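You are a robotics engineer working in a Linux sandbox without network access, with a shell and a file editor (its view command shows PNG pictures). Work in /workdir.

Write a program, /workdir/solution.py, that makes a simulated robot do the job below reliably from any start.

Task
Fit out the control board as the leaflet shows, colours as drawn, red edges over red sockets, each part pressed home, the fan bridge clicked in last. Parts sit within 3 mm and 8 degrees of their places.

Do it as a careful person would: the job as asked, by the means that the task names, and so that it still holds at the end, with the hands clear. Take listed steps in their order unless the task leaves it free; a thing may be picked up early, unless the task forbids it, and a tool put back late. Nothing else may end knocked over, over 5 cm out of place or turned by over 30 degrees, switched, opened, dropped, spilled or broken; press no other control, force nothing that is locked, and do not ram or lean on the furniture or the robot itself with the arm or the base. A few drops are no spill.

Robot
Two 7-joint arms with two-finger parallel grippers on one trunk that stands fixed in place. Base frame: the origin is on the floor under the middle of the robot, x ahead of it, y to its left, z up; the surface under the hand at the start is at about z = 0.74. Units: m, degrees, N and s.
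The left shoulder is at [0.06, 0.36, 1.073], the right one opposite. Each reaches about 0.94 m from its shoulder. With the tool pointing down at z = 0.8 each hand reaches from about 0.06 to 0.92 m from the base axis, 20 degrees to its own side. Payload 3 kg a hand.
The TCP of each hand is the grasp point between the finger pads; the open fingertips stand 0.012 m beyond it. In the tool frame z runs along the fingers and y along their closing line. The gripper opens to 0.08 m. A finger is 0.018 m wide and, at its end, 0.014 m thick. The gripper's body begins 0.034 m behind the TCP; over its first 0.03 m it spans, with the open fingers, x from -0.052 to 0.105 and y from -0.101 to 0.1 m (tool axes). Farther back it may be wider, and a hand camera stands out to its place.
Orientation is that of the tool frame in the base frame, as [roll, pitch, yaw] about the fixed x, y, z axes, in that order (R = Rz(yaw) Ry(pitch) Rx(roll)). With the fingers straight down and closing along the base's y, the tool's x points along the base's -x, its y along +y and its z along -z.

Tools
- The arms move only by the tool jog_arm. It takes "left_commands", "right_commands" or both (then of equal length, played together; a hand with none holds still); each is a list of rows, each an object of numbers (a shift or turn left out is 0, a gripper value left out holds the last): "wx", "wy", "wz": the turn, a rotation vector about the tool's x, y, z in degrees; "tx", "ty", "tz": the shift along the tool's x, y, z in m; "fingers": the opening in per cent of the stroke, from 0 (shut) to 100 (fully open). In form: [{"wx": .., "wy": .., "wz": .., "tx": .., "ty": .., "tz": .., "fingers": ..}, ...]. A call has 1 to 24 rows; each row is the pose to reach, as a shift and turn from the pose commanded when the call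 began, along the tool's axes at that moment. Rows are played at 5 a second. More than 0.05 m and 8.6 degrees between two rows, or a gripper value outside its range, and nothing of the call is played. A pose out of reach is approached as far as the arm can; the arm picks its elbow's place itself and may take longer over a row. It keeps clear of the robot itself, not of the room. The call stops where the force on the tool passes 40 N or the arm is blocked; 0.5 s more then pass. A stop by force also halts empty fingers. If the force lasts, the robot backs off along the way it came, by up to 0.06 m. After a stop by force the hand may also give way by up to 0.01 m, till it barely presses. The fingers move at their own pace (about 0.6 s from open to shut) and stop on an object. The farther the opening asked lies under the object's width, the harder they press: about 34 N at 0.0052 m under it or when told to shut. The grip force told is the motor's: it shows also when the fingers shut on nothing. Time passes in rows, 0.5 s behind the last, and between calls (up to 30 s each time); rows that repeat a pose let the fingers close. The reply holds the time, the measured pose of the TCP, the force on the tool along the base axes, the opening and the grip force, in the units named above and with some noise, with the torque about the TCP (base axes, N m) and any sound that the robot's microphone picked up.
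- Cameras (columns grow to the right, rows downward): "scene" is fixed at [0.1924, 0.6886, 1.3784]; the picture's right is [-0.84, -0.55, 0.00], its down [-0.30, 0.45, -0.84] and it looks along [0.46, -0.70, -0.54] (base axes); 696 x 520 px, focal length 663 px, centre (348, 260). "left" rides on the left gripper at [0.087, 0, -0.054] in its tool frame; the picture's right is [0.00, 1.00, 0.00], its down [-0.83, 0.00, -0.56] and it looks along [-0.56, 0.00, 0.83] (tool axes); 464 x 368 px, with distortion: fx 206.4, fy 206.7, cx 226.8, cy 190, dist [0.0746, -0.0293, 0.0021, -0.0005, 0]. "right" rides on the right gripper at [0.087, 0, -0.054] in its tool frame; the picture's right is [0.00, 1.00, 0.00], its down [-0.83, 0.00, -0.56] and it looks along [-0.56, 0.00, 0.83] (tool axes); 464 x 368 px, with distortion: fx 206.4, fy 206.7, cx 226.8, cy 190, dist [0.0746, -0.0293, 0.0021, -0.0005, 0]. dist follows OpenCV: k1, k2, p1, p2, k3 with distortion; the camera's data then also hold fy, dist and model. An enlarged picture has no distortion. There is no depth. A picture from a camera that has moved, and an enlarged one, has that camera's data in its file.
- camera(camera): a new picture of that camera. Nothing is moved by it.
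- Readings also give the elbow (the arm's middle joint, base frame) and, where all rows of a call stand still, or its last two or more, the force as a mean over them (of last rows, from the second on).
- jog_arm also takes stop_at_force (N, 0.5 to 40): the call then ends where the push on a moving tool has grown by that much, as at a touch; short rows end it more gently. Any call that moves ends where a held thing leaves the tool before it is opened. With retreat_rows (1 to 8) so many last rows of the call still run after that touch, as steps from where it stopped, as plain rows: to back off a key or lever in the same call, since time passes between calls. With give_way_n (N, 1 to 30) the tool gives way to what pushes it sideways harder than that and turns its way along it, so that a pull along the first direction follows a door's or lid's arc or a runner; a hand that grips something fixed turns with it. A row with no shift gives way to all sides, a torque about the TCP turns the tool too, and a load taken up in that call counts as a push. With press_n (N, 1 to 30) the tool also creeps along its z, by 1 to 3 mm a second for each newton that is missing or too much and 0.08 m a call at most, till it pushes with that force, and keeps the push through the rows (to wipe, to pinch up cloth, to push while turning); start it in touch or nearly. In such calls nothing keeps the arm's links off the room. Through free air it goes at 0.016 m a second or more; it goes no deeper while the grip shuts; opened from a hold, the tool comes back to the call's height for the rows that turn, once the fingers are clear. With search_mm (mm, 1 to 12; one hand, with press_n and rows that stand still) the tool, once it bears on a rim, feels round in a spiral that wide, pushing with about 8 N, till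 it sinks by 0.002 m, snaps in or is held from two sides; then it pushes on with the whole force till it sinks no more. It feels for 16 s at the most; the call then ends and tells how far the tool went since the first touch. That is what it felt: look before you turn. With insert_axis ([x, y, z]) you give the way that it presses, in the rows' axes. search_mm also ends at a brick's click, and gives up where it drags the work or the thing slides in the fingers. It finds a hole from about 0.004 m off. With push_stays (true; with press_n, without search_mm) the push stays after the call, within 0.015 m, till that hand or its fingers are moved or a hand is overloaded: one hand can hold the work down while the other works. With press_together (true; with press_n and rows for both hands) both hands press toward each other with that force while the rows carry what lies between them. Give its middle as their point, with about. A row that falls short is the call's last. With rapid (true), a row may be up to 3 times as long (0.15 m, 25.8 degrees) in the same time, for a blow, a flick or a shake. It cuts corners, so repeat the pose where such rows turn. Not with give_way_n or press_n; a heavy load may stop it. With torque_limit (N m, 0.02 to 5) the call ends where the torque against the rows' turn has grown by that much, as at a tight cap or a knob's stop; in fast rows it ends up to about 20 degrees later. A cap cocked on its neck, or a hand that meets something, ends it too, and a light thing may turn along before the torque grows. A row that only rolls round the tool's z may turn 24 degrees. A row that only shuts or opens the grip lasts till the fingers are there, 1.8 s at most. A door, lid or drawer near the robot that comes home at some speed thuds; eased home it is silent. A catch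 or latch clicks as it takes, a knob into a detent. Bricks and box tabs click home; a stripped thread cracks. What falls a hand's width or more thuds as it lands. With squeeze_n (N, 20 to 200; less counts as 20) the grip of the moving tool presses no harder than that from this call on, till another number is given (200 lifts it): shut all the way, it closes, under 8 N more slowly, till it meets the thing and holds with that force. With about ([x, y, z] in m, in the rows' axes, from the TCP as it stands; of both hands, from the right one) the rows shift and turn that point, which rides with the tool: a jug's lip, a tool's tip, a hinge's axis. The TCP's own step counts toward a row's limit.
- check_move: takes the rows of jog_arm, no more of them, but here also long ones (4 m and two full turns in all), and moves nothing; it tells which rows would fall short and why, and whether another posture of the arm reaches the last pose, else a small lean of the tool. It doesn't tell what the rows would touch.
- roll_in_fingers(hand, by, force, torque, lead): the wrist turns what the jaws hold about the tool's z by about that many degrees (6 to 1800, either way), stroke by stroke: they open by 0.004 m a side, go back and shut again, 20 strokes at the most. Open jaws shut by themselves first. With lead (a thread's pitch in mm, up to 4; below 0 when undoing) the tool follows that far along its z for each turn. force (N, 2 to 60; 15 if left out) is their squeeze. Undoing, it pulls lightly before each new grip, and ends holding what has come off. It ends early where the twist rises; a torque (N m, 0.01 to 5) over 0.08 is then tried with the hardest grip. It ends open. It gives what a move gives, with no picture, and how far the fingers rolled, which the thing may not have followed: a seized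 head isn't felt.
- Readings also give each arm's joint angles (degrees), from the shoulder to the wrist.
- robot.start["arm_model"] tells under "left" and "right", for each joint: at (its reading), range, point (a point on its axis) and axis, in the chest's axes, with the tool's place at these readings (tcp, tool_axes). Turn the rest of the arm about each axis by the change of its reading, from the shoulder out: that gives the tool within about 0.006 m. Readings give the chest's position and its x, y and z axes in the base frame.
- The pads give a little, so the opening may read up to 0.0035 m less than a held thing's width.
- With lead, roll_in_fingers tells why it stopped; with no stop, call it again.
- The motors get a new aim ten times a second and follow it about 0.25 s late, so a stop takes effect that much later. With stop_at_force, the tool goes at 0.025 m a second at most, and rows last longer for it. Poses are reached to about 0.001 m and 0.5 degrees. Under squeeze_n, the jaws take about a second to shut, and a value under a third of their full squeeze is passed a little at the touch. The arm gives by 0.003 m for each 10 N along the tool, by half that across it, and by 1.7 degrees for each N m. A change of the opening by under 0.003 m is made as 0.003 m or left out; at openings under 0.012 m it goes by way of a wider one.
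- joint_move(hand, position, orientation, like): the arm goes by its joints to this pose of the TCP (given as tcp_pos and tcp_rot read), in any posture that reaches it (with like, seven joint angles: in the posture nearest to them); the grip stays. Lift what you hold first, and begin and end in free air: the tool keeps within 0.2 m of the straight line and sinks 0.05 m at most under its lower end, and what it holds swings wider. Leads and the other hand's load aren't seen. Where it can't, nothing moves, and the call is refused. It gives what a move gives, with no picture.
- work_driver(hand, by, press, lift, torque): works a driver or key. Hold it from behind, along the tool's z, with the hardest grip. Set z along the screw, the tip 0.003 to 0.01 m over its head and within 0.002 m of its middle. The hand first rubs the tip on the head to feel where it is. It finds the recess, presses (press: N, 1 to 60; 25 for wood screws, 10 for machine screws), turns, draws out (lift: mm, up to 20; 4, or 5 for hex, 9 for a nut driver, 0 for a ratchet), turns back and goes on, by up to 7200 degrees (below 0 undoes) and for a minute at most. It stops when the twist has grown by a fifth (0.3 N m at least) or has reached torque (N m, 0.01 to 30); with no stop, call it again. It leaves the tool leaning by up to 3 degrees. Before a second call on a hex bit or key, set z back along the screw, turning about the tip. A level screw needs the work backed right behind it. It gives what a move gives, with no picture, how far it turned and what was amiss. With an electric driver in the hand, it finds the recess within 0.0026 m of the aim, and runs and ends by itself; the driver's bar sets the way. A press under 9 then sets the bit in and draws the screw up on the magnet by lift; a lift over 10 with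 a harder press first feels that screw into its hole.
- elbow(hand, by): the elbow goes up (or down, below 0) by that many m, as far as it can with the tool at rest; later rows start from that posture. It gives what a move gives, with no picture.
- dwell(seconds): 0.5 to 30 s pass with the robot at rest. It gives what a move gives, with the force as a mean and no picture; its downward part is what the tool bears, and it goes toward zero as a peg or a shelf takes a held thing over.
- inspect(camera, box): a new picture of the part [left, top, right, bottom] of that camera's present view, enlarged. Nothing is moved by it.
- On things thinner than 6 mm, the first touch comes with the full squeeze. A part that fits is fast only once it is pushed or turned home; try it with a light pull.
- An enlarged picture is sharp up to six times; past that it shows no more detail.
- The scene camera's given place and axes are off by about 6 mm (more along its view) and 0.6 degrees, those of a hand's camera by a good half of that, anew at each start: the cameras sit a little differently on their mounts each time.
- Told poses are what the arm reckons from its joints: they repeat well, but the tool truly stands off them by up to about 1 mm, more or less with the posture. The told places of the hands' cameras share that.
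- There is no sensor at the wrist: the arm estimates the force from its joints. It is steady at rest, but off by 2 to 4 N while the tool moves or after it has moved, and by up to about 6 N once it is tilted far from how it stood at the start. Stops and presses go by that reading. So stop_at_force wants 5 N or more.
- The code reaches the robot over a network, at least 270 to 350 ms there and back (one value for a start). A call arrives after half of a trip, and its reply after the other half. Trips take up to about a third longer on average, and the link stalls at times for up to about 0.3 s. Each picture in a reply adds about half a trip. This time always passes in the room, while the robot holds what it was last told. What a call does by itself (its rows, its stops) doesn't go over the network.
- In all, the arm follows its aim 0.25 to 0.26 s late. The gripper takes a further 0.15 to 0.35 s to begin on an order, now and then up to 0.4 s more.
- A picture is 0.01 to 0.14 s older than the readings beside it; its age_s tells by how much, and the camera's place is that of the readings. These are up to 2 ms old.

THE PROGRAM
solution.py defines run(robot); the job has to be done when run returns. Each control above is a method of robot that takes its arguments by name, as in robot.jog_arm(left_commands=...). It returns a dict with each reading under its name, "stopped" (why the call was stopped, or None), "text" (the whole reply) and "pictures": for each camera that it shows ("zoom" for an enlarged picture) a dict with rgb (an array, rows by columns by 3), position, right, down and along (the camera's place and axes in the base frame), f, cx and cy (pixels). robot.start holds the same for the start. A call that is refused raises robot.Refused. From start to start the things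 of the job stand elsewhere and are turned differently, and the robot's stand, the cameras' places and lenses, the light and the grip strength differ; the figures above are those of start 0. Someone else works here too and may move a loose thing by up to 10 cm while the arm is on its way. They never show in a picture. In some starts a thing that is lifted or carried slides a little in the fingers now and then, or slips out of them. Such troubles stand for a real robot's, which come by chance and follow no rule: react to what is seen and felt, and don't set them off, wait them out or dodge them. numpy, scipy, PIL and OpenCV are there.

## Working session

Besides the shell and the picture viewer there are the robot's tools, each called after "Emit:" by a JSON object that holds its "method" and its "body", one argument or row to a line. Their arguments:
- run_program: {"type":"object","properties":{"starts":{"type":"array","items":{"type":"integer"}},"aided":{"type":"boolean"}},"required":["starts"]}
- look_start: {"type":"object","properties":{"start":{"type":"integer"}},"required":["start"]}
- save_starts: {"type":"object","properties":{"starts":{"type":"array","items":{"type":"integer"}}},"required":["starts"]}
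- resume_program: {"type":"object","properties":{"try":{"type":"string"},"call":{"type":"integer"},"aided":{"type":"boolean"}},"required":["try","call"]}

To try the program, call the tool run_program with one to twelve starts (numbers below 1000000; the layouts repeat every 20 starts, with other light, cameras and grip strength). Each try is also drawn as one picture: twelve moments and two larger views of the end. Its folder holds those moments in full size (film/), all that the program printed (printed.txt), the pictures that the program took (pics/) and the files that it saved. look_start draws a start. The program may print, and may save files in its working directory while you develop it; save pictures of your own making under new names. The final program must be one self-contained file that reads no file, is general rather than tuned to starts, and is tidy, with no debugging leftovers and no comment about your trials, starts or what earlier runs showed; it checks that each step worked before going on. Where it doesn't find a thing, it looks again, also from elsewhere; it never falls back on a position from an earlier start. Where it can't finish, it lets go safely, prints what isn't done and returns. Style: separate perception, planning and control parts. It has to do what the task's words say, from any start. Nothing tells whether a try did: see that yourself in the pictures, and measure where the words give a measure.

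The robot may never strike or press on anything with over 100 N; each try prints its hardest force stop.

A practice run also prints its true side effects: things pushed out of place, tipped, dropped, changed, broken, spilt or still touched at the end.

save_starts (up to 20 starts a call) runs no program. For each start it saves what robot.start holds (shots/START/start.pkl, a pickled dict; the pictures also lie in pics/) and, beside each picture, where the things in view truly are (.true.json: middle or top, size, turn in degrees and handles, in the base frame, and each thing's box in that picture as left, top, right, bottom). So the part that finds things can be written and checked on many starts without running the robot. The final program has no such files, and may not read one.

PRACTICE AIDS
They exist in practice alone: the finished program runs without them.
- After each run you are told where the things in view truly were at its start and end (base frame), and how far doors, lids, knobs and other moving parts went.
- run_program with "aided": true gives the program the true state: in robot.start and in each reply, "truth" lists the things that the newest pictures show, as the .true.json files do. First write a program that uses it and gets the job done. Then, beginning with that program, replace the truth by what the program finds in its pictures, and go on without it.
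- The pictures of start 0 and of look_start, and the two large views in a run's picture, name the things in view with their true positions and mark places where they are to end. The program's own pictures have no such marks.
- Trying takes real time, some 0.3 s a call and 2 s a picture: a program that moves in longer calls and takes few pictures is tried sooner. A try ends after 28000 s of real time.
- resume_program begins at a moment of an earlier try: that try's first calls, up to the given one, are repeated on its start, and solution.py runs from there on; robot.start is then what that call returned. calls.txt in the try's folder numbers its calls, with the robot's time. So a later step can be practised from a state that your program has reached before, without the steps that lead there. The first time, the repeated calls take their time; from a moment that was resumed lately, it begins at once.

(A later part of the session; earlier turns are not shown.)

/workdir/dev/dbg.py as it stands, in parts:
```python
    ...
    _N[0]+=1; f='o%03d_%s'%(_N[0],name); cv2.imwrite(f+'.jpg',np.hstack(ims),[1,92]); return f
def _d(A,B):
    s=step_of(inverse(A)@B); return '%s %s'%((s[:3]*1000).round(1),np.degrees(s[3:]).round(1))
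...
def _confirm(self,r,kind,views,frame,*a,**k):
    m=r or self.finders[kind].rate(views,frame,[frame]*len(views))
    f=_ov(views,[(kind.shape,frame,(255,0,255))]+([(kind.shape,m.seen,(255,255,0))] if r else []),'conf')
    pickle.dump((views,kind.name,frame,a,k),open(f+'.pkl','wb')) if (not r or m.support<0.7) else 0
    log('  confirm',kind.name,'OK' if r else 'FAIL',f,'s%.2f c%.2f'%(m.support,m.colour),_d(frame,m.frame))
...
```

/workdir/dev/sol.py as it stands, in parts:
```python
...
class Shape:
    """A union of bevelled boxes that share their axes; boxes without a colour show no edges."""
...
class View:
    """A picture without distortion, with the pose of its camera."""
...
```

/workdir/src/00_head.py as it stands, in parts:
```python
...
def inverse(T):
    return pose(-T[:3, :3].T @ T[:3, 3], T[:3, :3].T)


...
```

```bash
cd /workdir; wc -l src/* | tail -20; cat runs/010_start0/log.txt | head -12; python - <<'E'
p='dev/dbg.py'; s=open(p).read()
s=s.replace("def _d(A,B):","""def _pv(views): return [dict(rgb=(v.rgb*200).astype(np.uint8),f=v.f,centre=v.centre,told=v.told,camera=v.camera,open=v.open.astype(np.uint8),expected=np.packbits(v.expected>0),hidden=[(s.boxes,T) for s,T in v.hidden_by]) for v in views]
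def _d(A,B):""").replace("pickle.dump((views,","pickle.dump((_pv(views),")
open(p,'w').write(s)
E
cat >> dev/dv.py <<'E'
def unpv(L):
    out=[]
    for d in L:
        T=d['told']; v=View(dict(rgb=d['rgb'],f=d['f'],cx=d['centre'][0]+.5,cy=d['centre'][1]+.5,position=T[:3,3],down=T[:3,1],along=T[:3,2]),inverse(T)@d['camera'],[255/200]*3)
        v.open=d['open'].astype(np.float32); v.expected=np.unpackbits(d['expected'])[:v.expected.size].reshape(v.expected.shape).astype(np.float32); v.hidden_by=[(Shape(b),F) for b,F in d['hidden']]; out.append(v)
    return out
E
python dev/tile.py v/a.png 2 0.55 runs/010_start0/o00*.jpg runs/010_start4/o00*id.jpg runs/010_start7/o00*id.jpg; cat dev/tile.py | head -20
```

```text
   101 src/00_head.py
    94 src/10_shape.py
   154 src/12_things.py
   217 src/20_view.py
    55 src/22_fit.py
   110 src/24_search.py
   175 src/26_layout.py
    51 src/30_scene.py
   137 src/32_eyes.py
    85 src/40_arm.py
   166 src/42_room.py
   257 src/44_plan.py
    88 src/50_body.py
   168 src/52_scout.py
   163 src/54_fitter.py
  2021 total
  31.1 calib left [ 0.9 -2.2  1.8] [ 0.2 -0.6  0.3]
  52.9 calib right [2.5 2.1 0.4] [-0.3 -0.2  0.3]
  56.5   board o001_board [-2.   9.6  0.2] [ 0.  -0.  -0.2] s0.83
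  56.5 sockets [0, 1, 3, 2, 4, 5, 6, 7, 9, 8, 10, 11] [684.55 -51.3  740.  ]
  56.5 SURVEY 0
  87.9 Traceback (most recent call last):
  File "solution.py", line 2096, in run
    try: _run(robot)
         ~~~~^^^^^^^
  File "solution.py", line 2009, in run
    fitter.survey(0)
    ~~~~~~~~~~~~~^^^
import sys,cv2,numpy as np
# tile.py out cols scale [rot] files...
out,cols,sc=sys.argv[1],int(sys.argv[2]),float(sys.argv[3]); fs=sys.argv[4:]
rot=False
if fs[0]=='rot': rot=True; fs=fs[1:]
ims=[cv2.imread(f) for f in fs]
if rot: ims=[i[::-1,::-1] for i in ims]
ims=[cv2.resize(i,None,fx=sc,fy=sc,interpolation=cv2.INTER_CUBIC if sc>=1 else cv2.INTER_AREA) for i in ims]
h=max(i.shape[0] for i in ims); w=max(i.shape[1] for i in ims)
W=np.zeros((h*((len(ims)+cols-1)//cols),w*cols,3),np.uint8)
for k,i in enumerate(ims):
    i=i.copy(); cv2.putText(i,fs[k].split('/')[-1][:-4],(3,12),0,0.4,(255,255,0),1)
    W[k//cols*h:k//cols*h+i.shape[0],k%cols*w:k%cols*w+i.shape[1]]=i
cv2.imwrite(out,W)
```

View /workdir/v/a.png

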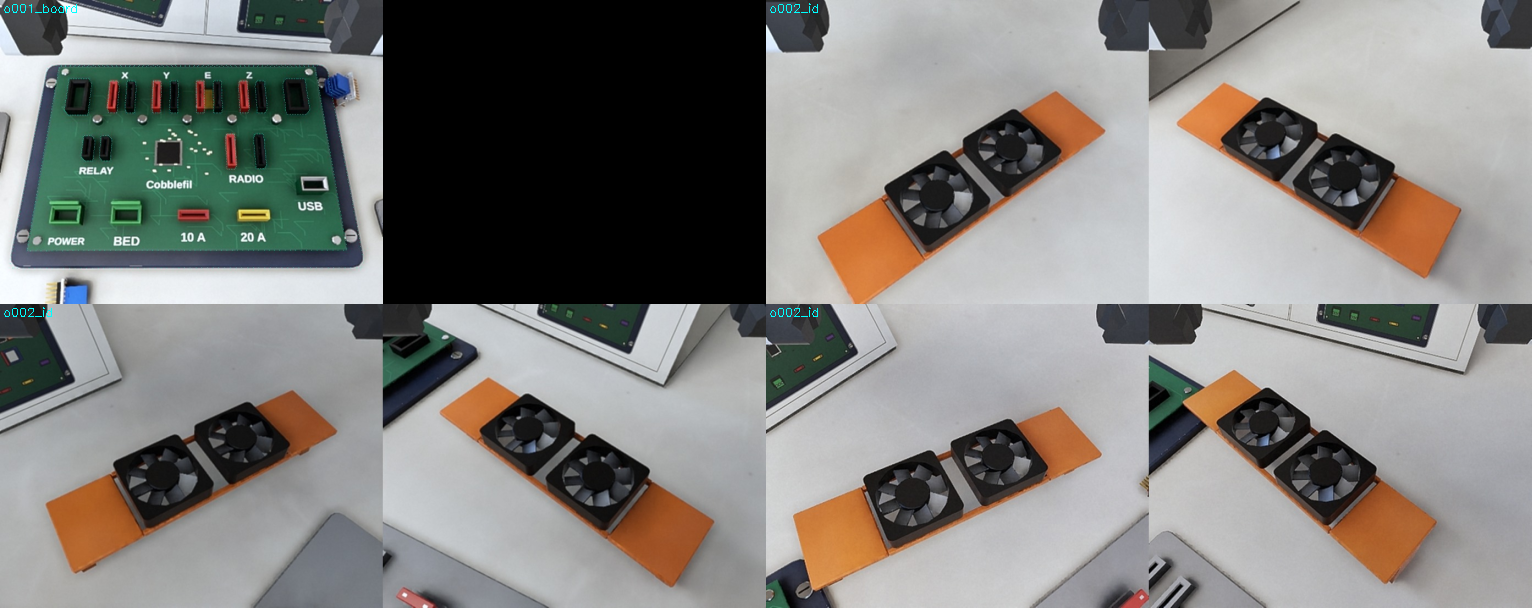

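```bash
cd /workdir && wc -l src/*.py && ls runs | tail -20
```

```text
   101 src/00_head.py
    94 src/10_shape.py
   154 src/12_things.py
   217 src/20_view.py
    55 src/22_fit.py
   110 src/24_search.py
   175 src/26_layout.py
    51 src/30_scene.py
   137 src/32_eyes.py
    85 src/40_arm.py
   166 src/42_room.py
   257 src/44_plan.py
    88 src/50_body.py
   168 src/52_scout.py
   163 src/54_fitter.py
  2021 total
006_start4
006_start5
006_start6
006_start7
006_start8
006_start9
007_start4
008_start11
008_start12
008_start13
008_start14
008_start15
008_start16
008_start17
008_start18
008_start19
009_start0
010_start0
010_start4
010_start7
```

```bash
cd /workdir && cat src/00_head.py src/10_shape.py src/12_things.py
```

```text
"""Fits out the control board as the leaflet shows.

Every part is found by colour, measured by fitting its shape to enlarged pictures, turned upright
by passing it from hand to hand where it lies on its side, and pressed into its socket.

Parts of this file: geometry, shapes, perception, planning, control, the job.
"""
import copy
import functools
import itertools
from dataclasses import dataclass, field

import cv2
import numpy as np
from scipy.spatial import ConvexHull
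from scipy.spatial.transform import Rotation

MM = 0.001
TABLE = 0.74
HANDS = ("left", "right")
OTHER = {"left": "right", "right": "left"}
SIDE = {"left": 1, "right": -1}
UP = np.array([0.0, 0.0, 1.0])


class Trouble(Exception):
    """A step did not work; the job decides whether to try it again."""


# ======================================================================================
# Geometry
# ======================================================================================

def turn(axis, degrees):
    return Rotation.from_euler(axis, degrees, degrees=True).as_matrix()


def pose(position=(0, 0, 0), rotation=None):
    T = np.eye(4)
    T[:3, 3] = position
    if rotation is not None:
        T[:3, :3] = rotation
    return T


def inverse(T):
    return pose(-T[:3, :3].T @ T[:3, 3], T[:3, :3].T)


def apply(T, points):
    """Points moved by a pose, or by each of a stack of poses."""
    if T.ndim == 3:
        return np.asarray(points) @ T[:, :3, :3].transpose(0, 2, 1) + T[:, None, :3, 3]
    return np.asarray(points) @ T[:3, :3].T + T[:3, 3]


def shifted(T, shift):
    return pose(T[:3, 3] + shift, T[:3, :3])


def twist(step):
    """The pose of a shift (first three numbers) and a rotation vector (last three)."""
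    return pose(step[:3], Rotation.from_rotvec(step[3:]).as_matrix())


def step_of(T):
    return np.r_[T[:3, 3], Rotation.from_matrix(T[:3, :3]).as_rotvec()]


def backed(T, by):
    """A tool's pose drawn back along its own fingers."""
    return T @ pose([0, 0, -by])


def angle_of(R):
    return float(np.degrees(np.arccos(np.clip((np.trace(R[:3, :3]) - 1) / 2, -1, 1))))


def angle_between(a, b):
    return float(np.degrees(np.arccos(np.clip(unit(a) @ unit(b), -1, 1))))


def unit(v):
    v = np.asarray(v, float)
    return v / (np.linalg.norm(v, axis=-1, keepdims=True) + 1e-12)


def distance(a, b):
    return float(np.linalg.norm(np.asarray(a) - np.asarray(b)))


def axes(y, z):
    """The rotation with this z axis whose y axis is nearest to the given one."""
    z = unit(z)
    x = unit(np.cross(y, z))
    return np.column_stack([x, np.cross(z, x), z])


DOWN = np.diag([-1.0, 1.0, -1.0])
HALF_TURN = np.diag([-1.0, -1.0, 1.0, 1.0])


# ======================================================================================
# Shapes
# ======================================================================================

COLOURS = ("none", "blue", "green", "red", "orange", "gold", "purple", "black", "pale")
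NONE, BLUE, GREEN, RED, ORANGE, GOLD, PURPLE, BLACK, PALE = range(len(COLOURS))
SLABS = np.array([[1, 0, 0], [0, 1, 0], [0, 0, 1], [1, 1, 0], [1, -1, 0],
                  [1, 0, 1], [1, 0, -1], [0, 1, 1], [0, 1, -1]], float)


def box(x, y, z, colour=NONE, bevel=0.0):
    """A box from its ranges in mm; a single number is a width about zero."""
    ranges = [(-r / 2, r / 2) if np.isscalar(r) else sorted(r) for r in (x, y, z)]
    return np.r_[np.mean(ranges, 1) * MM, np.ptp(ranges, 1) * MM / 2, bevel * MM, colour]


def about(middle, width):
    return middle - width / 2, middle + width / 2


class Shape:
    """A union of bevelled boxes that share their axes; boxes without a colour show no edges."""

    def __init__(self, boxes):
        self.boxes = np.array(boxes)
        self.middle, self.half = self.boxes[:, :3], self.boxes[:, 3:6]
        self.bevel, self.colour = self.boxes[:, 6], self.boxes[:, 7].astype(int)
        reach = self.half @ np.abs(SLABS).T
        reach[:, 3:] -= self.bevel[:, None]
        self.slab_low = self.middle @ SLABS.T - reach
        self.slab_high = self.middle @ SLABS.T + reach
        self.low, self.high = (self.middle - self.half).min(0), (self.middle + self.half).max(0)
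        self.centre = (self.low + self.high) / 2
        self.radius = distance(self.low, self.high) / 2
        signs = np.array(list(itertools.product((-1, 1), repeat=3)))
        self.corners = (self.middle[:, None] + signs * self.half[:, None]).reshape(-1, 3)
        self._edges = None

    def cast(self, origin, rays):
        """Depth (inf where it misses) and box number of the first hit of each ray."""
        count = 9 if self.bevel.any() else 3
        along = (rays @ SLABS[:count].T).T
        scale = (1 / np.where(np.abs(along) < 1e-9, 1e-9, along)).astype(np.float32)
        start = SLABS @ origin
        near = np.zeros((len(self.boxes), len(rays)), np.float32)
        far = np.full_like(near, np.inf)
        for k in range(count):
            a = np.outer((self.slab_low[:, k] - start[k]).astype(np.float32), scale[k])
            b = np.outer((self.slab_high[:, k] - start[k]).astype(np.float32), scale[k])
            np.maximum(near, np.minimum(a, b), out=near)
            np.minimum(far, np.maximum(a, b), out=far)
        near[near > far] = np.inf
        return near.min(0), near.argmin(0)

    def gap(self, points):
        """Distance of each point from the shape, below zero inside it."""
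        x, y, z = (np.abs(points[..., k, None] - self.middle[:, k]) - self.half[:, k] for k in range(3))
        outside = np.sqrt(np.maximum(x, 0) ** 2 + np.maximum(y, 0) ** 2 + np.maximum(z, 0) ** 2)
        return (outside + np.minimum(np.maximum(np.maximum(x, y), z), 0)).min(-1)

    def edges(self):
        """Ends of all edges, the normals of the two faces at each, and its box number."""
        if self._edges is None:
            rows, eye = [], np.eye(3)
            for n, (middle, half, bevel) in enumerate(zip(self.middle, self.half, self.bevel)):
                for i, j, k in itertools.permutations(range(3)):
                    if bevel == 0 and i > j:
                        continue
                    for si, sj in itertools.product((-1, 1), repeat=2):
                        face, other = si * eye[i], sj * eye[j]
                        point = middle + face * half[i] + other * (half[j] - bevel)
                        run = eye[k] * (half[k] - bevel)
                        rows.append(np.r_[point - run, point + run, face, other + face * (bevel > 0), n])
            rows = np.array(rows)
            self._edges = rows[:, 0:3], rows[:, 3:6], rows[:, 6:9], rows[:, 9:12], rows[:, 12].astype(int)
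        return self._edges

    def ways_down(self):
        """The directions that can point down while the shape rests firmly on a level surface."""
        ways, corners = np.unique(ConvexHull(self.corners).equations[:, :3].round(4), axis=0), self.corners - self.centre
        tipped = turn("yz", [(10, around) for around in range(0, 360, 5)])[:, :, 2]
        return [way for way in ways
                if (corners @ axes(way + [0.3, 0.5, 0.7], way) @ tipped.T).max(0).min() > (corners @ way).max()]

    def skin(self, spacing):
        """Points all over the surface, about so far apart."""
        points = []
        for middle, half in zip(self.middle, self.half):
            ticks = [np.linspace(-1, 1, int(np.ceil(2 * h / spacing)) + 1) for h in half]
            grid = np.stack(np.meshgrid(*ticks), -1).reshape(-1, 3)
            points.append(middle + grid[np.abs(grid).max(1) > 0.999] * half)
        return np.concatenate(points)



@dataclass(eq=False)
class Kind:
    """A kind of part. Its frame has z up and lies where the part meets the rim of its socket."""
    name: str
    shape: Shape
    colour: int
    holds: list
    either_way: bool


def module(row, width, colour, body):
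    """A small circuit board with a red edge on two rows of pins."""
    pins = [box(about(side * row / 2, 0.82), about((n - 3.5) * 2.54, 0.82), (-6.1, 0), GOLD)
            for side in (-1, 1) for n in range(8)]
    return Shape([body, box((3.4 - width / 2, width / 2), 22.9, (2.45, 3.9), colour),
                  box((-0.1 - width / 2, 3.4 - width / 2), 23.1, (2.35, 4.1), RED),
                  box(about(-row / 2, 2.4), 19, (0, 2.45), RED),
                  box(about(row / 2, 2.4), 19, (0, 2.45), BLACK)] + pins)


def driver(name, colour):
    sink = box(12.85, 12.85, (3.9, 17.4), colour)
    return Kind(name, module(12.75, 18.7, PALE, sink), colour, [sink, box(18.8, 23, (2.4, 4))], False)


def radio():
    can = box(16.1, 18.1, (3.9, 13.35), PALE, 0.9)
    return Kind("radio module", module(20, 25.9, BLUE, can), BLUE, [can, box(26, 23, (2.4, 4))], False)


def relay():
    body = box(22.05, 16, (0, 24), ORANGE, 1.15)
    blades = [box(about(x, 0.75), about(y, 4.2), (-7.9, 0), GOLD) for x in (-6, 6) for y in (-3.25, 3.25)]
    return Kind("relay", Shape([body] + blades), ORANGE, [body], True)


def plug():
    body, nose = box(15.6, (-10.5, 3.8), (0, 14), GREEN, 0.7), box(14, 6.6, (-7, 0.7), GREEN)
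    tip = box(14, 6.6, (-8, -3), GREEN, 1)
    return Kind("terminal plug", Shape([body, nose, tip]), GREEN, [body, nose], False)


def fuse(name, colour):
    body, cap = box(17.9, 3.95, (0, 10), colour, 0.3), box(19.2, 5.25, (10, 12.7), colour, 0.6)
    blades = [box(about(x, 5.2), 0.7, (-6.5, 0)) for x in (-4.7, 4.7)]
    return Kind(name, Shape([body, cap] + blades), colour, [box(19.2, 5.25, (1, 12.7))], True)


def stick():
    body = box(17.05, 8, (0, 30.4), PURPLE, 1.55)
    return Kind("firmware stick", Shape([body, box(12, 4.5, (-10.5, 0))]), PURPLE, [body], True)


def bridge():
    boxes = []
    for side in (-1, 1):
        boxes += [box((side * 47, side * 83.8), 41.9, (25.9, 29.5), ORANGE, 0.5),
                  box(94, (side * 18.2, side * 20.95), (25.9, 29.5), ORANGE, 0.5),
                  box(about(side * 25, 40.1), 40.1, (29.5, 40), BLACK, 0.8),
                  box(about(side * 80, 8.1), 20, (-6, 25.9), ORANGE, 0.3)]
    ends = [box((side * 48, side * 74), 41.9, (25.9, 29.5)) for side in (-1, 1)]
    return Kind("fan bridge", Shape(boxes), ORANGE, [box(90, 41.9, (25.9, 40))] + ends, True)


BLUE_DRIVER, GOLD_DRIVER = driver("blue stepper driver", BLUE), driver("gold stepper driver", GOLD)
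RED_FUSE, YELLOW_FUSE = fuse("red fuse", RED), fuse("yellow fuse", GOLD)
RADIO, RELAY, PLUG, STICK, BRIDGE = radio(), relay(), plug(), stick(), bridge()
STEPS = [BLUE_DRIVER] * 3 + [GOLD_DRIVER, RADIO, RELAY, PLUG, PLUG, YELLOW_FUSE, RED_FUSE, STICK, BRIDGE]

PCB_TOP = 18.0
SOCKET_HEIGHT = {"driver": 7.4, "radio": 7.4, "relay": 8.8, "plug": 8.8, "fuse": 9.0, "stick": 12.8, "bridge": 7.7}
BOARD_SOCKETS = ([("driver", x, 40) for x in (-48, -16, 16, 48)] + [("radio", 40, -4), ("relay", -62, -2)]
                 + [("plug", x, -49) for x in (-76, -38)] + [("fuse", x, -49) for x in (4, 42)]
                 + [("stick", 81, -30), ("bridge", 0, 40)])
HOLDER_SOCKETS = {
    "left": [("driver", -52, 28), ("plug", 0, 28), ("driver", 52, 28),
             ("driver", -52, -28), ("plug", 0, -28), ("relay", 52, -28)],
    "right": [("radio", -52, 28), ("fuse", 0, 28), ("fuse", -52, -28), ("driver", 0, -28), ("stick", 52, -28)]}


def socket_boxes(name, x, y, floor, colour=NONE):
    pieces = {"driver": [(-6.38, 5.65, 23.4, RED), (6.38, 5.65, 23.4, BLACK)],
              "radio": [(-10, 5.65, 23.4, RED), (10, 5.65, 23.4, BLACK)],
              "relay": [(-6, 5.6, 15.35, BLACK), (6, 5.6, 15.35, BLACK)],
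              "bridge": [(-80, 14.6, 26.55, BLACK), (80, 14.6, 26.55, BLACK)],
              "plug": [(0, 18.2, 11, NONE)], "fuse": [(0, 19.1, 5.7, colour)], "stick": [(0, 16.6, 9.1, NONE)]}
    return [box(about(x + offset, width), about(y, length), (floor, floor + SOCKET_HEIGHT[name]), paint)
            for offset, width, length, paint in pieces[name]]


def board_shape(fuse_colours=(NONE, NONE)):
    boxes = [box(229.5, 159.5, (0, 7.3), BLUE, 1.5), box(190, 130, (7.3, PCB_TOP - 1.6)),
             box(199.8, 139.8, (PCB_TOP - 1.6, PCB_TOP), GREEN)]
    paints = iter(fuse_colours)
    for name, x, y in BOARD_SOCKETS:
        boxes += socket_boxes(name, x, y, PCB_TOP, next(paints) if name == "fuse" else NONE)
        if name == "plug":
            boxes.append(box(about(x, 18.2), about(y + 6.5, 1.8), (PCB_TOP, PCB_TOP + 13.8)))
    return Shape(boxes)


def holder_shape(side):
    return Shape([box(160, 110, (0, 4))] + [b for s in HOLDER_SOCKETS[side] for b in socket_boxes(*s, 4)])


CAPACITORS = Shape([box(about(x, 7), about(19, 7), (PCB_TOP, PCB_TOP + 9)) for x in (-64, -32, 0, 32, 64)])
TABLE_TOP = Shape([box(3000, 3000, (-200, 0))])
WALLS = Shape([box(3000, (-900, -590), (0, 1500)), box((420, 900), 3000, (0, 1500))])
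LEAFLET = Shape([box(424, (-2, 305), (-8, 1))])
LEAFLET_LEAN = pose(rotation=turn("x", 60))
LEAFLET_PRINT = ["..++......................+........",
                 ".+#####++.+++++...........+++++....",
                 ".+######+.+++++++++..+....++++++++.",
                 ".+######..++++++++++++++..++++++++.",
                 "...+++#+.+++++++++++++++++++++++++.",
                 ".............+++.+++++++++++++++++.",
                 "........++......+++...+++++......+.",
                 ".......+++......++....+++++......+.",
                 "............+++++++++++++++++......",
                 "...+++.....+++++++++++++++++++++...",
                 "...++++++..+++++++++++++++++++++...",
                 "...++++++.++++++++++++++++++++++...",
                 "..+++++++.++++++++++++++++++++++...",
                 "..+++++++...++++++..++++++.++++....",
                 ".+......+....+++...................",
                 "............#####++.....########...",
                 "...+#++....+#######+....#+####+#...",
                 "..++++++...#########....########...",
                 "..++++++...########+....########...",
                 ".+++++++...++######+....########...",
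                 "....++++........+++.....########..."]

MOUNT = pose([0.087, 0, -0.0536], axes([-0.8275, 0, -0.5615], [-0.5615, 0, 0.8275]))
STROKE, FINGERTIP = 0.08, 0.0122
PALM = Shape([box(42, 202, (-60, -34)), box(62, 206, (-100, -60)), box((-52, -20), 42, (-72, -42)),
              box((78, 108), 30, (-80, -47)), box((30, 80), 16, (-96, -62))])


def fingers(opening):
    near = opening / MM / 2
    return Shape([box(width, (side * (near + inner), side * (near + outer)), reach) for side in (-1, 1)
                  for width, inner, outer, reach in ((17.6, 0, 14, (-6, 12.2)), (19, 7, 19, (-14, -6)),
                                                     (21, 11, 26, (-34, -14)))])


def pads(opening):
    """The black finger pads, as far as they show the hand's camera clean edges."""
    near = opening / MM / 2
    return Shape([box(width, (side * (near + inner), side * (near + outer)), reach, colour) for side in (-1, 1)
                  for width, inner, outer, reach, colour in ((17.4, 2, 9.46, (-5.2, 10.05), BLACK),
                                                             (17.6, -0.5, 2, (-5.4, 11), NONE),
                                                             (19, 7.6, 22, (-30, -4.8), NONE))])
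```

```bash
cd /workdir && cat src/20_view.py src/22_fit.py src/24_search.py
```

```text
# ======================================================================================
# Perception: pictures and colours
# ======================================================================================

def ramp(value, zero, one):
    return np.clip((value - zero) / (one - zero), 0, 1)


def colour_maps(rgb):
    """For each pixel, how well it agrees with each of the named colours (0 to 1)."""
    hsv = cv2.cvtColor(rgb, cv2.COLOR_RGB2HSV)
    hue, saturation, value = hsv[..., 0], hsv[..., 1], hsv[..., 2]
    vivid = ramp(saturation, 0.28, 0.48) * ramp(saturation * value, 0.02, 0.06)
    warm = ramp(saturation, 0.36, 0.56) * ramp(saturation * value, 0.03, 0.08)

    def band(middle, width, fade):
        return ramp(np.abs((hue - middle + 180) % 360 - 180), width + fade, width)

    maps = np.zeros(rgb.shape[:2] + (len(COLOURS),), np.float32)
    maps[..., BLUE] = vivid * band(222, 20, 14)
    maps[..., GREEN] = vivid * band(132, 35, 20)
    maps[..., RED] = vivid * band(355, 14, 8)
    maps[..., ORANGE] = warm * band(22, 9, 8)
    maps[..., GOLD] = warm * band(46, 14, 8)
    maps[..., PURPLE] = vivid * band(275, 22, 14)
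    coloured = maps.max(2)
    maps[..., BLACK] = (1 - coloured) * ramp(value, 0.48, 0.28)
    maps[..., PALE] = (1 - coloured) * ramp(value, 0.10, 0.24)
    maps[..., NONE] = 1 - coloured
    return maps


class View:
    """A picture without distortion, with the pose of its camera."""

    def __init__(self, picture, correction=None, balance=(1, 1, 1)):
        rgb = np.asarray(picture["rgb"])
        self.open = np.ones(rgb.shape[:2], np.float32)
        self.f, self.centre = picture["f"], np.array([picture["cx"], picture["cy"]]) - 0.5
        if picture.get("dist") is not None:
            lens = np.array([[self.f, 0, self.centre[0]], [0, picture["fy"], self.centre[1]], [0, 0, 1]])
            plain = lens.copy()
            plain[1, 1] = self.f
            rgb, inside = (cv2.undistort(image, lens, np.asarray(picture["dist"], float), None, plain)
                           for image in (rgb, self.open))
            self.open = cv2.erode(np.float32(inside > 0.99), np.ones((3, 3)))
        self.rgb = rgb.astype(np.float32) / 255 * np.float32(balance)
        self.size = np.array(rgb.shape[1::-1])
        self.told = pose(picture["position"], axes(picture["down"], picture["along"]))
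        self.camera = self.told if correction is None else self.told @ correction
        self.colours = colour_maps(cv2.GaussianBlur(self.rgb, (0, 0), 0.8))
        self.expected = np.zeros_like(self.colours)
        self.hidden_by = []
        self._blurred = {}

    def blurred(self, sigma):
        if sigma not in self._blurred:
            self._blurred[sigma] = cv2.GaussianBlur(np.sqrt(self.rgb), (0, 0), sigma)
        return self._blurred[sigma]

    def pixels(self, points, frame=None):
        """Where points lie in the picture; they are given in the base frame or in that of a thing."""
        local = apply(inverse(self.camera) @ (np.eye(4) if frame is None else frame), points)
        return local[..., :2] / np.maximum(local[..., 2:], 1e-4) * self.f + self.centre

    def rays(self, pixels):
        flat = (np.asarray(pixels, float) - self.centre) / self.f
        return np.concatenate([flat, np.ones_like(flat[..., :1])], -1) @ self.camera[:3, :3].T

    def on_level(self, pixels, height):
        rays = self.rays(pixels)
        return self.camera[:3, 3] + rays * (height - self.camera[2, 3]) / np.minimum(rays[..., 2:], -1e-3)

    def inside(self, pixels, margin=0):
        return ((pixels >= margin) & (pixels <= self.size - 1 - margin)).all(-1)

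    def cast(self, shape, frame, pixels):
        back = inverse(frame)
        return shape.cast(apply(back, self.camera[:3, 3]), self.rays(pixels) @ back[:3, :3].T)

    def silhouette(self, shape, frame, grow=0.0):
        """For each pixel, the number of the last box of the shape that covers it, or -1."""
        numbers = np.full(self.open.shape, -1, np.int32)
        signs = np.array(list(itertools.product((-1, -0.5, 0, 0.5, 1), repeat=3)))
        to_camera = inverse(self.camera) @ frame
        for number, (middle, half) in enumerate(zip(shape.middle, shape.half)):
            points = middle + signs * (half + grow)
            points = points[apply(to_camera, points)[:, 2] > 0.015]
            if len(points) > 2:
                cv2.fillConvexPoly(numbers, cv2.convexHull(np.rint(self.pixels(points, frame)).astype(np.int32)), number)
        return numbers

    def expect(self, shape, frame, grow, any_colour):
        """Notes a known thing, so that its colours are not taken for those of another."""
        numbers = self.silhouette(shape, frame)
        size = 2 * int(grow * self.f / distance(apply(frame, shape.centre), self.camera[:3, 3]) + 1.5) + 1
        for colour in [None] if any_colour else set(shape.colour):
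            mask = (numbers >= 0) & ((colour is None) | (shape.colour[numbers] == colour))
            mask = cv2.dilate(mask.astype(np.uint8), np.ones((size, size), np.uint8)) > 0
            self.expected[mask, slice(None) if colour in (None, NONE) else colour] = 1
        self.hidden_by.append((shape, frame))

    def block(self, shape, frame):
        """Notes a piece of the robot that hides what is behind it."""
        self.open[self.silhouette(shape, frame, 0.5 * MM) >= 0] = 0
        self.hidden_by.append((shape, frame))

    def cover(self, pixels):
        """Depth of the nearest thing that is known to stand in the view."""
        depth = np.full(len(pixels), np.inf)
        rays = unit(self.rays(pixels))
        for shape, frame in self.hidden_by:
            near = np.linalg.norm(np.cross(rays, apply(frame, shape.centre) - self.camera[:3, 3]), axis=1) < shape.radius
            if near.any():
                depth[near] = np.minimum(depth[near], self.cast(shape, frame, pixels[near])[0])
        return depth


def sample(image, pixels):
    """Values of an image at a two-dimensional array of places."""
    places = np.ascontiguousarray(pixels, np.float32)
    if image.ndim == 2 or image.shape[2] <= 4:
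        return cv2.remap(image, places, None, cv2.INTER_LINEAR, borderMode=cv2.BORDER_REPLICATE)
    at = np.clip(np.rint(places).astype(int), 0, np.array(image.shape[1::-1]) - 1)
    return image[at[..., 1], at[..., 0]]


# ======================================================================================
# Perception: fitting shapes to edges
# ======================================================================================

@dataclass
class Matches:
    """Points on a shape's outline, and where the edge was found across each of them."""
    points: np.ndarray
    normals: np.ndarray
    found: np.ndarray
    weights: np.ndarray
    source: np.ndarray

    def errors(self, view, frame):
        return ((view.pixels(self.points, frame) - self.found) * self.normals).sum(1)


def outline(view, shape, frame, spacing, thinnest):
    """Visible points on the shape's outlines, their normals in the picture, and the colours on both sides."""
    start, end, face_a, face_b, number = shape.edges()
    eye = apply(inverse(frame), view.camera[:3, 3])
    scale = view.f / distance(eye, shape.centre)
    wanted = (((eye - start) * face_a).sum(1) > 0) != (((eye - start) * face_b).sum(1) > 0)
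    wanted &= ((np.sort(shape.half, 1)[:, 1] * 2 * scale >= thinnest) & (shape.colour != NONE))[number]
    chosen = np.flatnonzero(wanted)
    a, b = view.pixels(start[chosen], frame), view.pixels(end[chosen], frame)
    counts = np.minimum(np.linalg.norm(b - a, axis=1) / spacing + 0.6, 60).astype(int)
    which = np.repeat(np.arange(len(chosen)), counts)
    share = (np.arange(len(which)) - np.repeat(np.cumsum(counts) - counts, counts) + 0.5) / counts[which]
    edge = chosen[which]
    points = start[edge] + (end[edge] - start[edge]) * share[:, None]
    pixels = view.pixels(points, frame)
    normals = unit((b - a)[which] @ np.array([[0, 1], [-1, 0]]))
    outward = view.pixels(points + (face_a[edge] + face_b[edge]) * 1e-4, frame) - pixels
    normals *= np.where((outward * normals).sum(1) < 0, -1, 1)[:, None]
    depth = apply(inverse(view.camera) @ frame, points)[:, 2]
    keep = np.flatnonzero(view.inside(pixels, 3) & (depth > 0.01))
    if len(keep) == 0:
        return points[keep], pixels[keep], normals[keep], keep, keep, np.zeros((0, 2))
    pixels, normals, depth, edge = pixels[keep], normals[keep], depth[keep], edge[keep]
    sides = np.concatenate([pixels - 0.7 * normals, pixels + 1.2 * normals])
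    (near_in, near_out), (box_in, box_out) = (r.reshape(2, -1) for r in view.cast(shape, frame, sides))
    inner = shape.colour[number[edge]]
    outer = np.where(np.isfinite(near_out), shape.colour[box_out], -1)
    good = (box_in == number[edge]) & np.isfinite(near_in) & (inner != outer) & (near_out > depth - 3 / scale)
    good &= (outer != NONE) & (view.cover(pixels) > depth - 2 * MM)
    source = np.column_stack([edge, share[keep]])
    return points[keep][good], pixels[good], normals[good], inner[good], outer[good], source[good]


def match_edges(view, shape, frame, reach):
    """Looks across the outline, up to reach pixels each way, for an edge between the right colours."""
    step = max(1.0, reach / 8)
    points, pixels, normals, inner, outer, source = outline(view, shape, frame, 5 + step, reach * 0.8)
    if len(points) == 0:
        return Matches(points, normals, pixels, np.zeros(0), source)
    count = int(np.ceil(reach / step))
    offsets = np.arange(-count - 3, count + 4) * step
    lines = pixels[:, None] + offsets[None, :, None] * normals[:, None]
    profile = sample(view.blurred(round(0.7 * step, 1)), lines)
    slope = np.linalg.norm(profile[:, 2:] - profile[:, :-2], axis=2)
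    colours = sample(view.colours, lines)
    row = np.arange(len(points))
    own = colours[row, :, inner]
    beyond = np.where(outer[:, None] >= 0, 0.3 + 0.7 * colours[row, :, outer], 1.0)
    beyond = beyond * (1 - np.where(inner >= PALE, 0, 0.7)[:, None] * own)
    fits = (0.05 + (own[:, :-6] + own[:, 1:-5]) / 2) * (beyond[:, 5:-1] + beyond[:, 6:]) / 2
    before, here, after = slope[:, 1:-3], slope[:, 2:-2], slope[:, 3:-1]
    quality = fits * here / (here + 0.08) * ((here >= before) & (here >= after))
    best = (quality * np.exp(-0.5 * (offsets[3:-3] / reach) ** 2)).argmax(1)
    low, top, high = before[row, best], here[row, best], after[row, best]
    between = np.clip((high - low) / (2 * (2 * top - low - high) + 1e-6), -0.5, 0.5)
    found = pixels + (offsets[3:-3][best] + between * step)[:, None] * normals
    return Matches(points, normals, found, quality[row, best] * view.inside(found, 2), source)


def descend(errors, count, weights, soft, prior, rounds=3):
    """Robust Gauss-Newton steps on count small numbers; prior gives further residuals."""
    x = np.zeros(count)
    probes = np.eye(count) * 1e-5
    now, held = errors(x), prior(x)
    jacobian = np.column_stack([(errors(p) - now) / 1e-5 for p in probes])
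    prior_jacobian = np.column_stack([(prior(p) - held) / 1e-5 for p in probes])
    for _ in range(rounds):
        w = weights / (1 + ((now + jacobian @ x) / soft) ** 2) ** 2 / soft ** 2
        normal = jacobian.T @ (jacobian * w[:, None]) + prior_jacobian.T @ prior_jacobian
        x = -np.linalg.solve(normal, jacobian.T @ (w * now) + prior_jacobian.T @ held)
    return x



def fit_shape(views, shapes, frame, reaches, hold=None, play=0.0):
    """Moves a shape (or one for each view) till its outlines lie on the edges in all views.

    hold(frame) gives residuals to keep small; play is how far each camera may stand off its given place.
    Returns the pose, and the pose as each view sees it.
    """
    shapes = shapes if isinstance(shapes, list) else [shapes] * len(views)
    to_centre, radius = pose(shapes[0].centre), shapes[0].radius
    offsets = np.zeros((len(views), 3))
    spread = play * np.array([1, 1, 3])

    def moved(x):
        middle = frame @ to_centre @ twist(x[:6]) @ inverse(to_centre)
        nudges = offsets + x[6:].reshape(-1, 3) if play else offsets
        return middle, [shifted(middle, view.camera[:3, :3] @ n) for view, n in zip(views, nudges)], nudges

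    def errors(x):
        return np.concatenate([m.errors(view, T) for m, view, T in zip(matches, views, moved(x)[1])])

    def prior(x):
        middle, _, nudges = moved(x)
        return np.r_[x[:3] / (1.5 * MM), x[3:6] * radius / (1.5 * MM),
                     (nudges / spread).ravel() if play else [], [] if hold is None else hold(middle)]

    count = 6 + (offsets.size if play else 0)
    seen = [frame] * len(views)
    for reach in reaches:
        matches = [match_edges(view, shape, T, reach) for view, shape, T in zip(views, shapes, seen)]
        weights = np.concatenate([m.weights for m in matches])
        if weights.sum() < 1:
            break
        frame, seen, offsets = moved(descend(errors, count, weights, max(0.8, reach / 2.5), prior))
    return frame, seen


def held_near(expected, shift, degrees, frame_of_axes=None):
    """A hold for fit_shape: the spread of the shift and of the turn from a pose, along the axes of a frame."""
    along = np.eye(3) if frame_of_axes is None else frame_of_axes[:3, :3]

    def hold(frame):
        spin = Rotation.from_matrix(frame[:3, :3] @ expected[:3, :3].T).as_rotvec(degrees=True)
        return np.r_[(frame[:3, 3] - expected[:3, 3]) @ along / shift, spin @ along / degrees]
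    return hold


def edge_support(views, shape, seen, within=1.5):
    """The share of the outline that has an edge right on it."""
    hits = []
    for view, frame in zip(views, seen):
        matches = match_edges(view, shape, frame, 3)
        hits.append((np.abs(matches.errors(view, frame)) < within) * ramp(matches.weights, 0.02, 0.1))
    hits = np.concatenate(hits)
    return float(hits.sum() / (len(hits) + 5))


# ======================================================================================
# Perception: finding how a part lies
# ======================================================================================

@dataclass
class Match:
    """A pose of a part, with the shares of its outline and of its colours that the pictures bear out."""
    frame: np.ndarray
    seen: list
    support: float
    colour: float
    score: float

    @property
    def good(self):
        return self.support > 0.55 and self.colour > 0.25


class Finder:
    """Compares a picture with small drawings of a shape, seen from all sides."""

    CELLS = 22
    WORTH = {BLACK: 0.5, PALE: 0.15, NONE: 0.05}

    def __init__(self, shape):
        self.shape = shape
        self.cell = 2 * np.linalg.norm(shape.corners - shape.centre, axis=1).max() / self.CELLS
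        self.palette = sorted(set(shape.colour))
        self.worth = np.float32([self.WORTH.get(colour, 1.0) for colour in self.palette])
        height = np.linspace(-1, 1, 220) * 0.997
        around = np.arange(220) * np.pi * (3 - np.sqrt(5))
        looks = np.column_stack([np.sqrt(1 - height ** 2) * np.cos(around),
                                 np.sqrt(1 - height ** 2) * np.sin(around), height])
        self.sides = [axes(UP, look) for look in looks]
        self.drawings = np.array([self.draw(side).ravel() for side in self.sides])

    def grid(self, cells, fine):
        ticks = (np.arange(cells * fine) + 0.5 - cells * fine / 2) * self.cell / fine
        return np.stack(list(np.meshgrid(ticks, ticks)) + [np.zeros((cells * fine,) * 2)], -1)

    def draw(self, side):
        away = 0.13 + 2 * self.shape.radius
        rays = (self.grid(self.CELLS, 3).reshape(-1, 3) + [0, 0, away]) @ side.T
        depth, number = self.shape.cast(self.shape.centre - side[:, 2] * away, rays)
        colour = np.where(np.isfinite(depth), self.shape.colour[number], -1)
        share = (colour[:, None] == self.palette).reshape(self.CELLS, 3, self.CELLS, 3, -1)
        return share.mean((1, 3), dtype=np.float32)

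    def evidence(self, view, rows=slice(None), columns=slice(None)):
        """For pixels and each colour of the shape: above zero where the shape is likely to show it there."""
        seen = view.colours[rows, columns][..., self.palette]
        fresh = 1 - 0.7 * view.expected[rows, columns][..., self.palette]
        return (seen * self.worth * fresh - 0.8 * (1 - seen)) * view.open[rows, columns][..., None]

    def guesses(self, view, near, count):
        """The likeliest poses with the middle about at this place, all unlike each other."""
        slack = 5
        scale = view.f / distance(near, view.camera[:3, 3])
        evidence = cv2.GaussianBlur(self.evidence(view), (0, 0), 0.35 * self.cell * scale)
        evidence = evidence.reshape(evidence.shape[:2] + (-1,))
        facing = axes(view.camera[:3, 1], near - view.camera[:3, 3])
        grid, found = self.grid(self.CELLS + 2 * slack, 1), []
        for roll in range(0, 360, 12):
            plane = pose(near, facing @ turn("z", roll))
            pixels = view.pixels(grid, plane)
            patch = sample(evidence, pixels).reshape(grid.shape[:2] + (-1,)) * view.inside(pixels)[..., None]
            windows = np.lib.stride_tricks.sliding_window_view(patch, (self.CELLS,) * 2, (0, 1))
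            scores = windows.transpose(0, 1, 3, 4, 2).reshape((2 * slack + 1) ** 2, -1) @ self.drawings.T
            for side in np.argsort(-scores.max(0))[:25]:
                row, column = divmod(scores[:, side].argmax(), 2 * slack + 1)
                middle = pose(np.array([column - slack, row - slack, 0]) * self.cell, self.sides[side].T)
                found.append((scores[:, side].max(), plane @ middle @ pose(-self.shape.centre)))
        chosen = []
        for _, frame in sorted(found, key=lambda pair: -pair[0]):
            if all(angle_of(frame[:3, :3].T @ other[:3, :3]) > 28 for other in chosen):
                chosen.append(frame)
                if len(chosen) == count:
                    break
        return chosen

    def rate(self, views, frame, seen):
        """How well a pose explains the pictures."""
        found = wanted = 0.0
        for view, there in zip(views, seen):
            middle = apply(there, self.shape.centre)
            plane = pose(middle, axes(view.camera[:3, 1], middle - view.camera[:3, 3]))
            pixels = view.pixels(self.grid(self.CELLS, 3).reshape(-1, 3), plane)
            pixels = np.rint(pixels[view.inside(pixels)]).astype(int)
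            depth, number = view.cast(self.shape, there, pixels)
            hit = np.isfinite(depth) & (view.cover(pixels) > depth - 2 * MM)
            layer = np.searchsorted(self.palette, self.shape.colour[number[hit]])
            rows, columns = pixels[hit, 1], pixels[hit, 0]
            found += self.evidence(view, rows, columns)[np.arange(len(layer)), layer].sum()
            wanted += self.worth[layer].sum()
        support = edge_support(views, self.shape, seen)
        cover = found / len(views) / (3 * self.CELLS) ** 2
        return Match(frame, seen, support, found / (wanted + 1), cover + 0.25 * support)

    def refine(self, views, frame, reaches, hold=None, play=0.0):
        return self.rate(views, *fit_shape(views, self.shape, frame, reaches, hold, play))

    def search(self, views, near):
        """The pose that explains the views best."""
        tries = [self.refine(views, frame, (30, 20, 14, 9, 6), play=0.7 * MM)
                 for view in views for frame in self.guesses(view, near, 4)]
        tries.sort(key=lambda match: -match.score)
        tries = [self.refine(views, match.frame, (12, 8, 6, 4, 3, 2), play=0.7 * MM) for match in tries[:3]]
        return max(tries, key=lambda match: match.score)
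```

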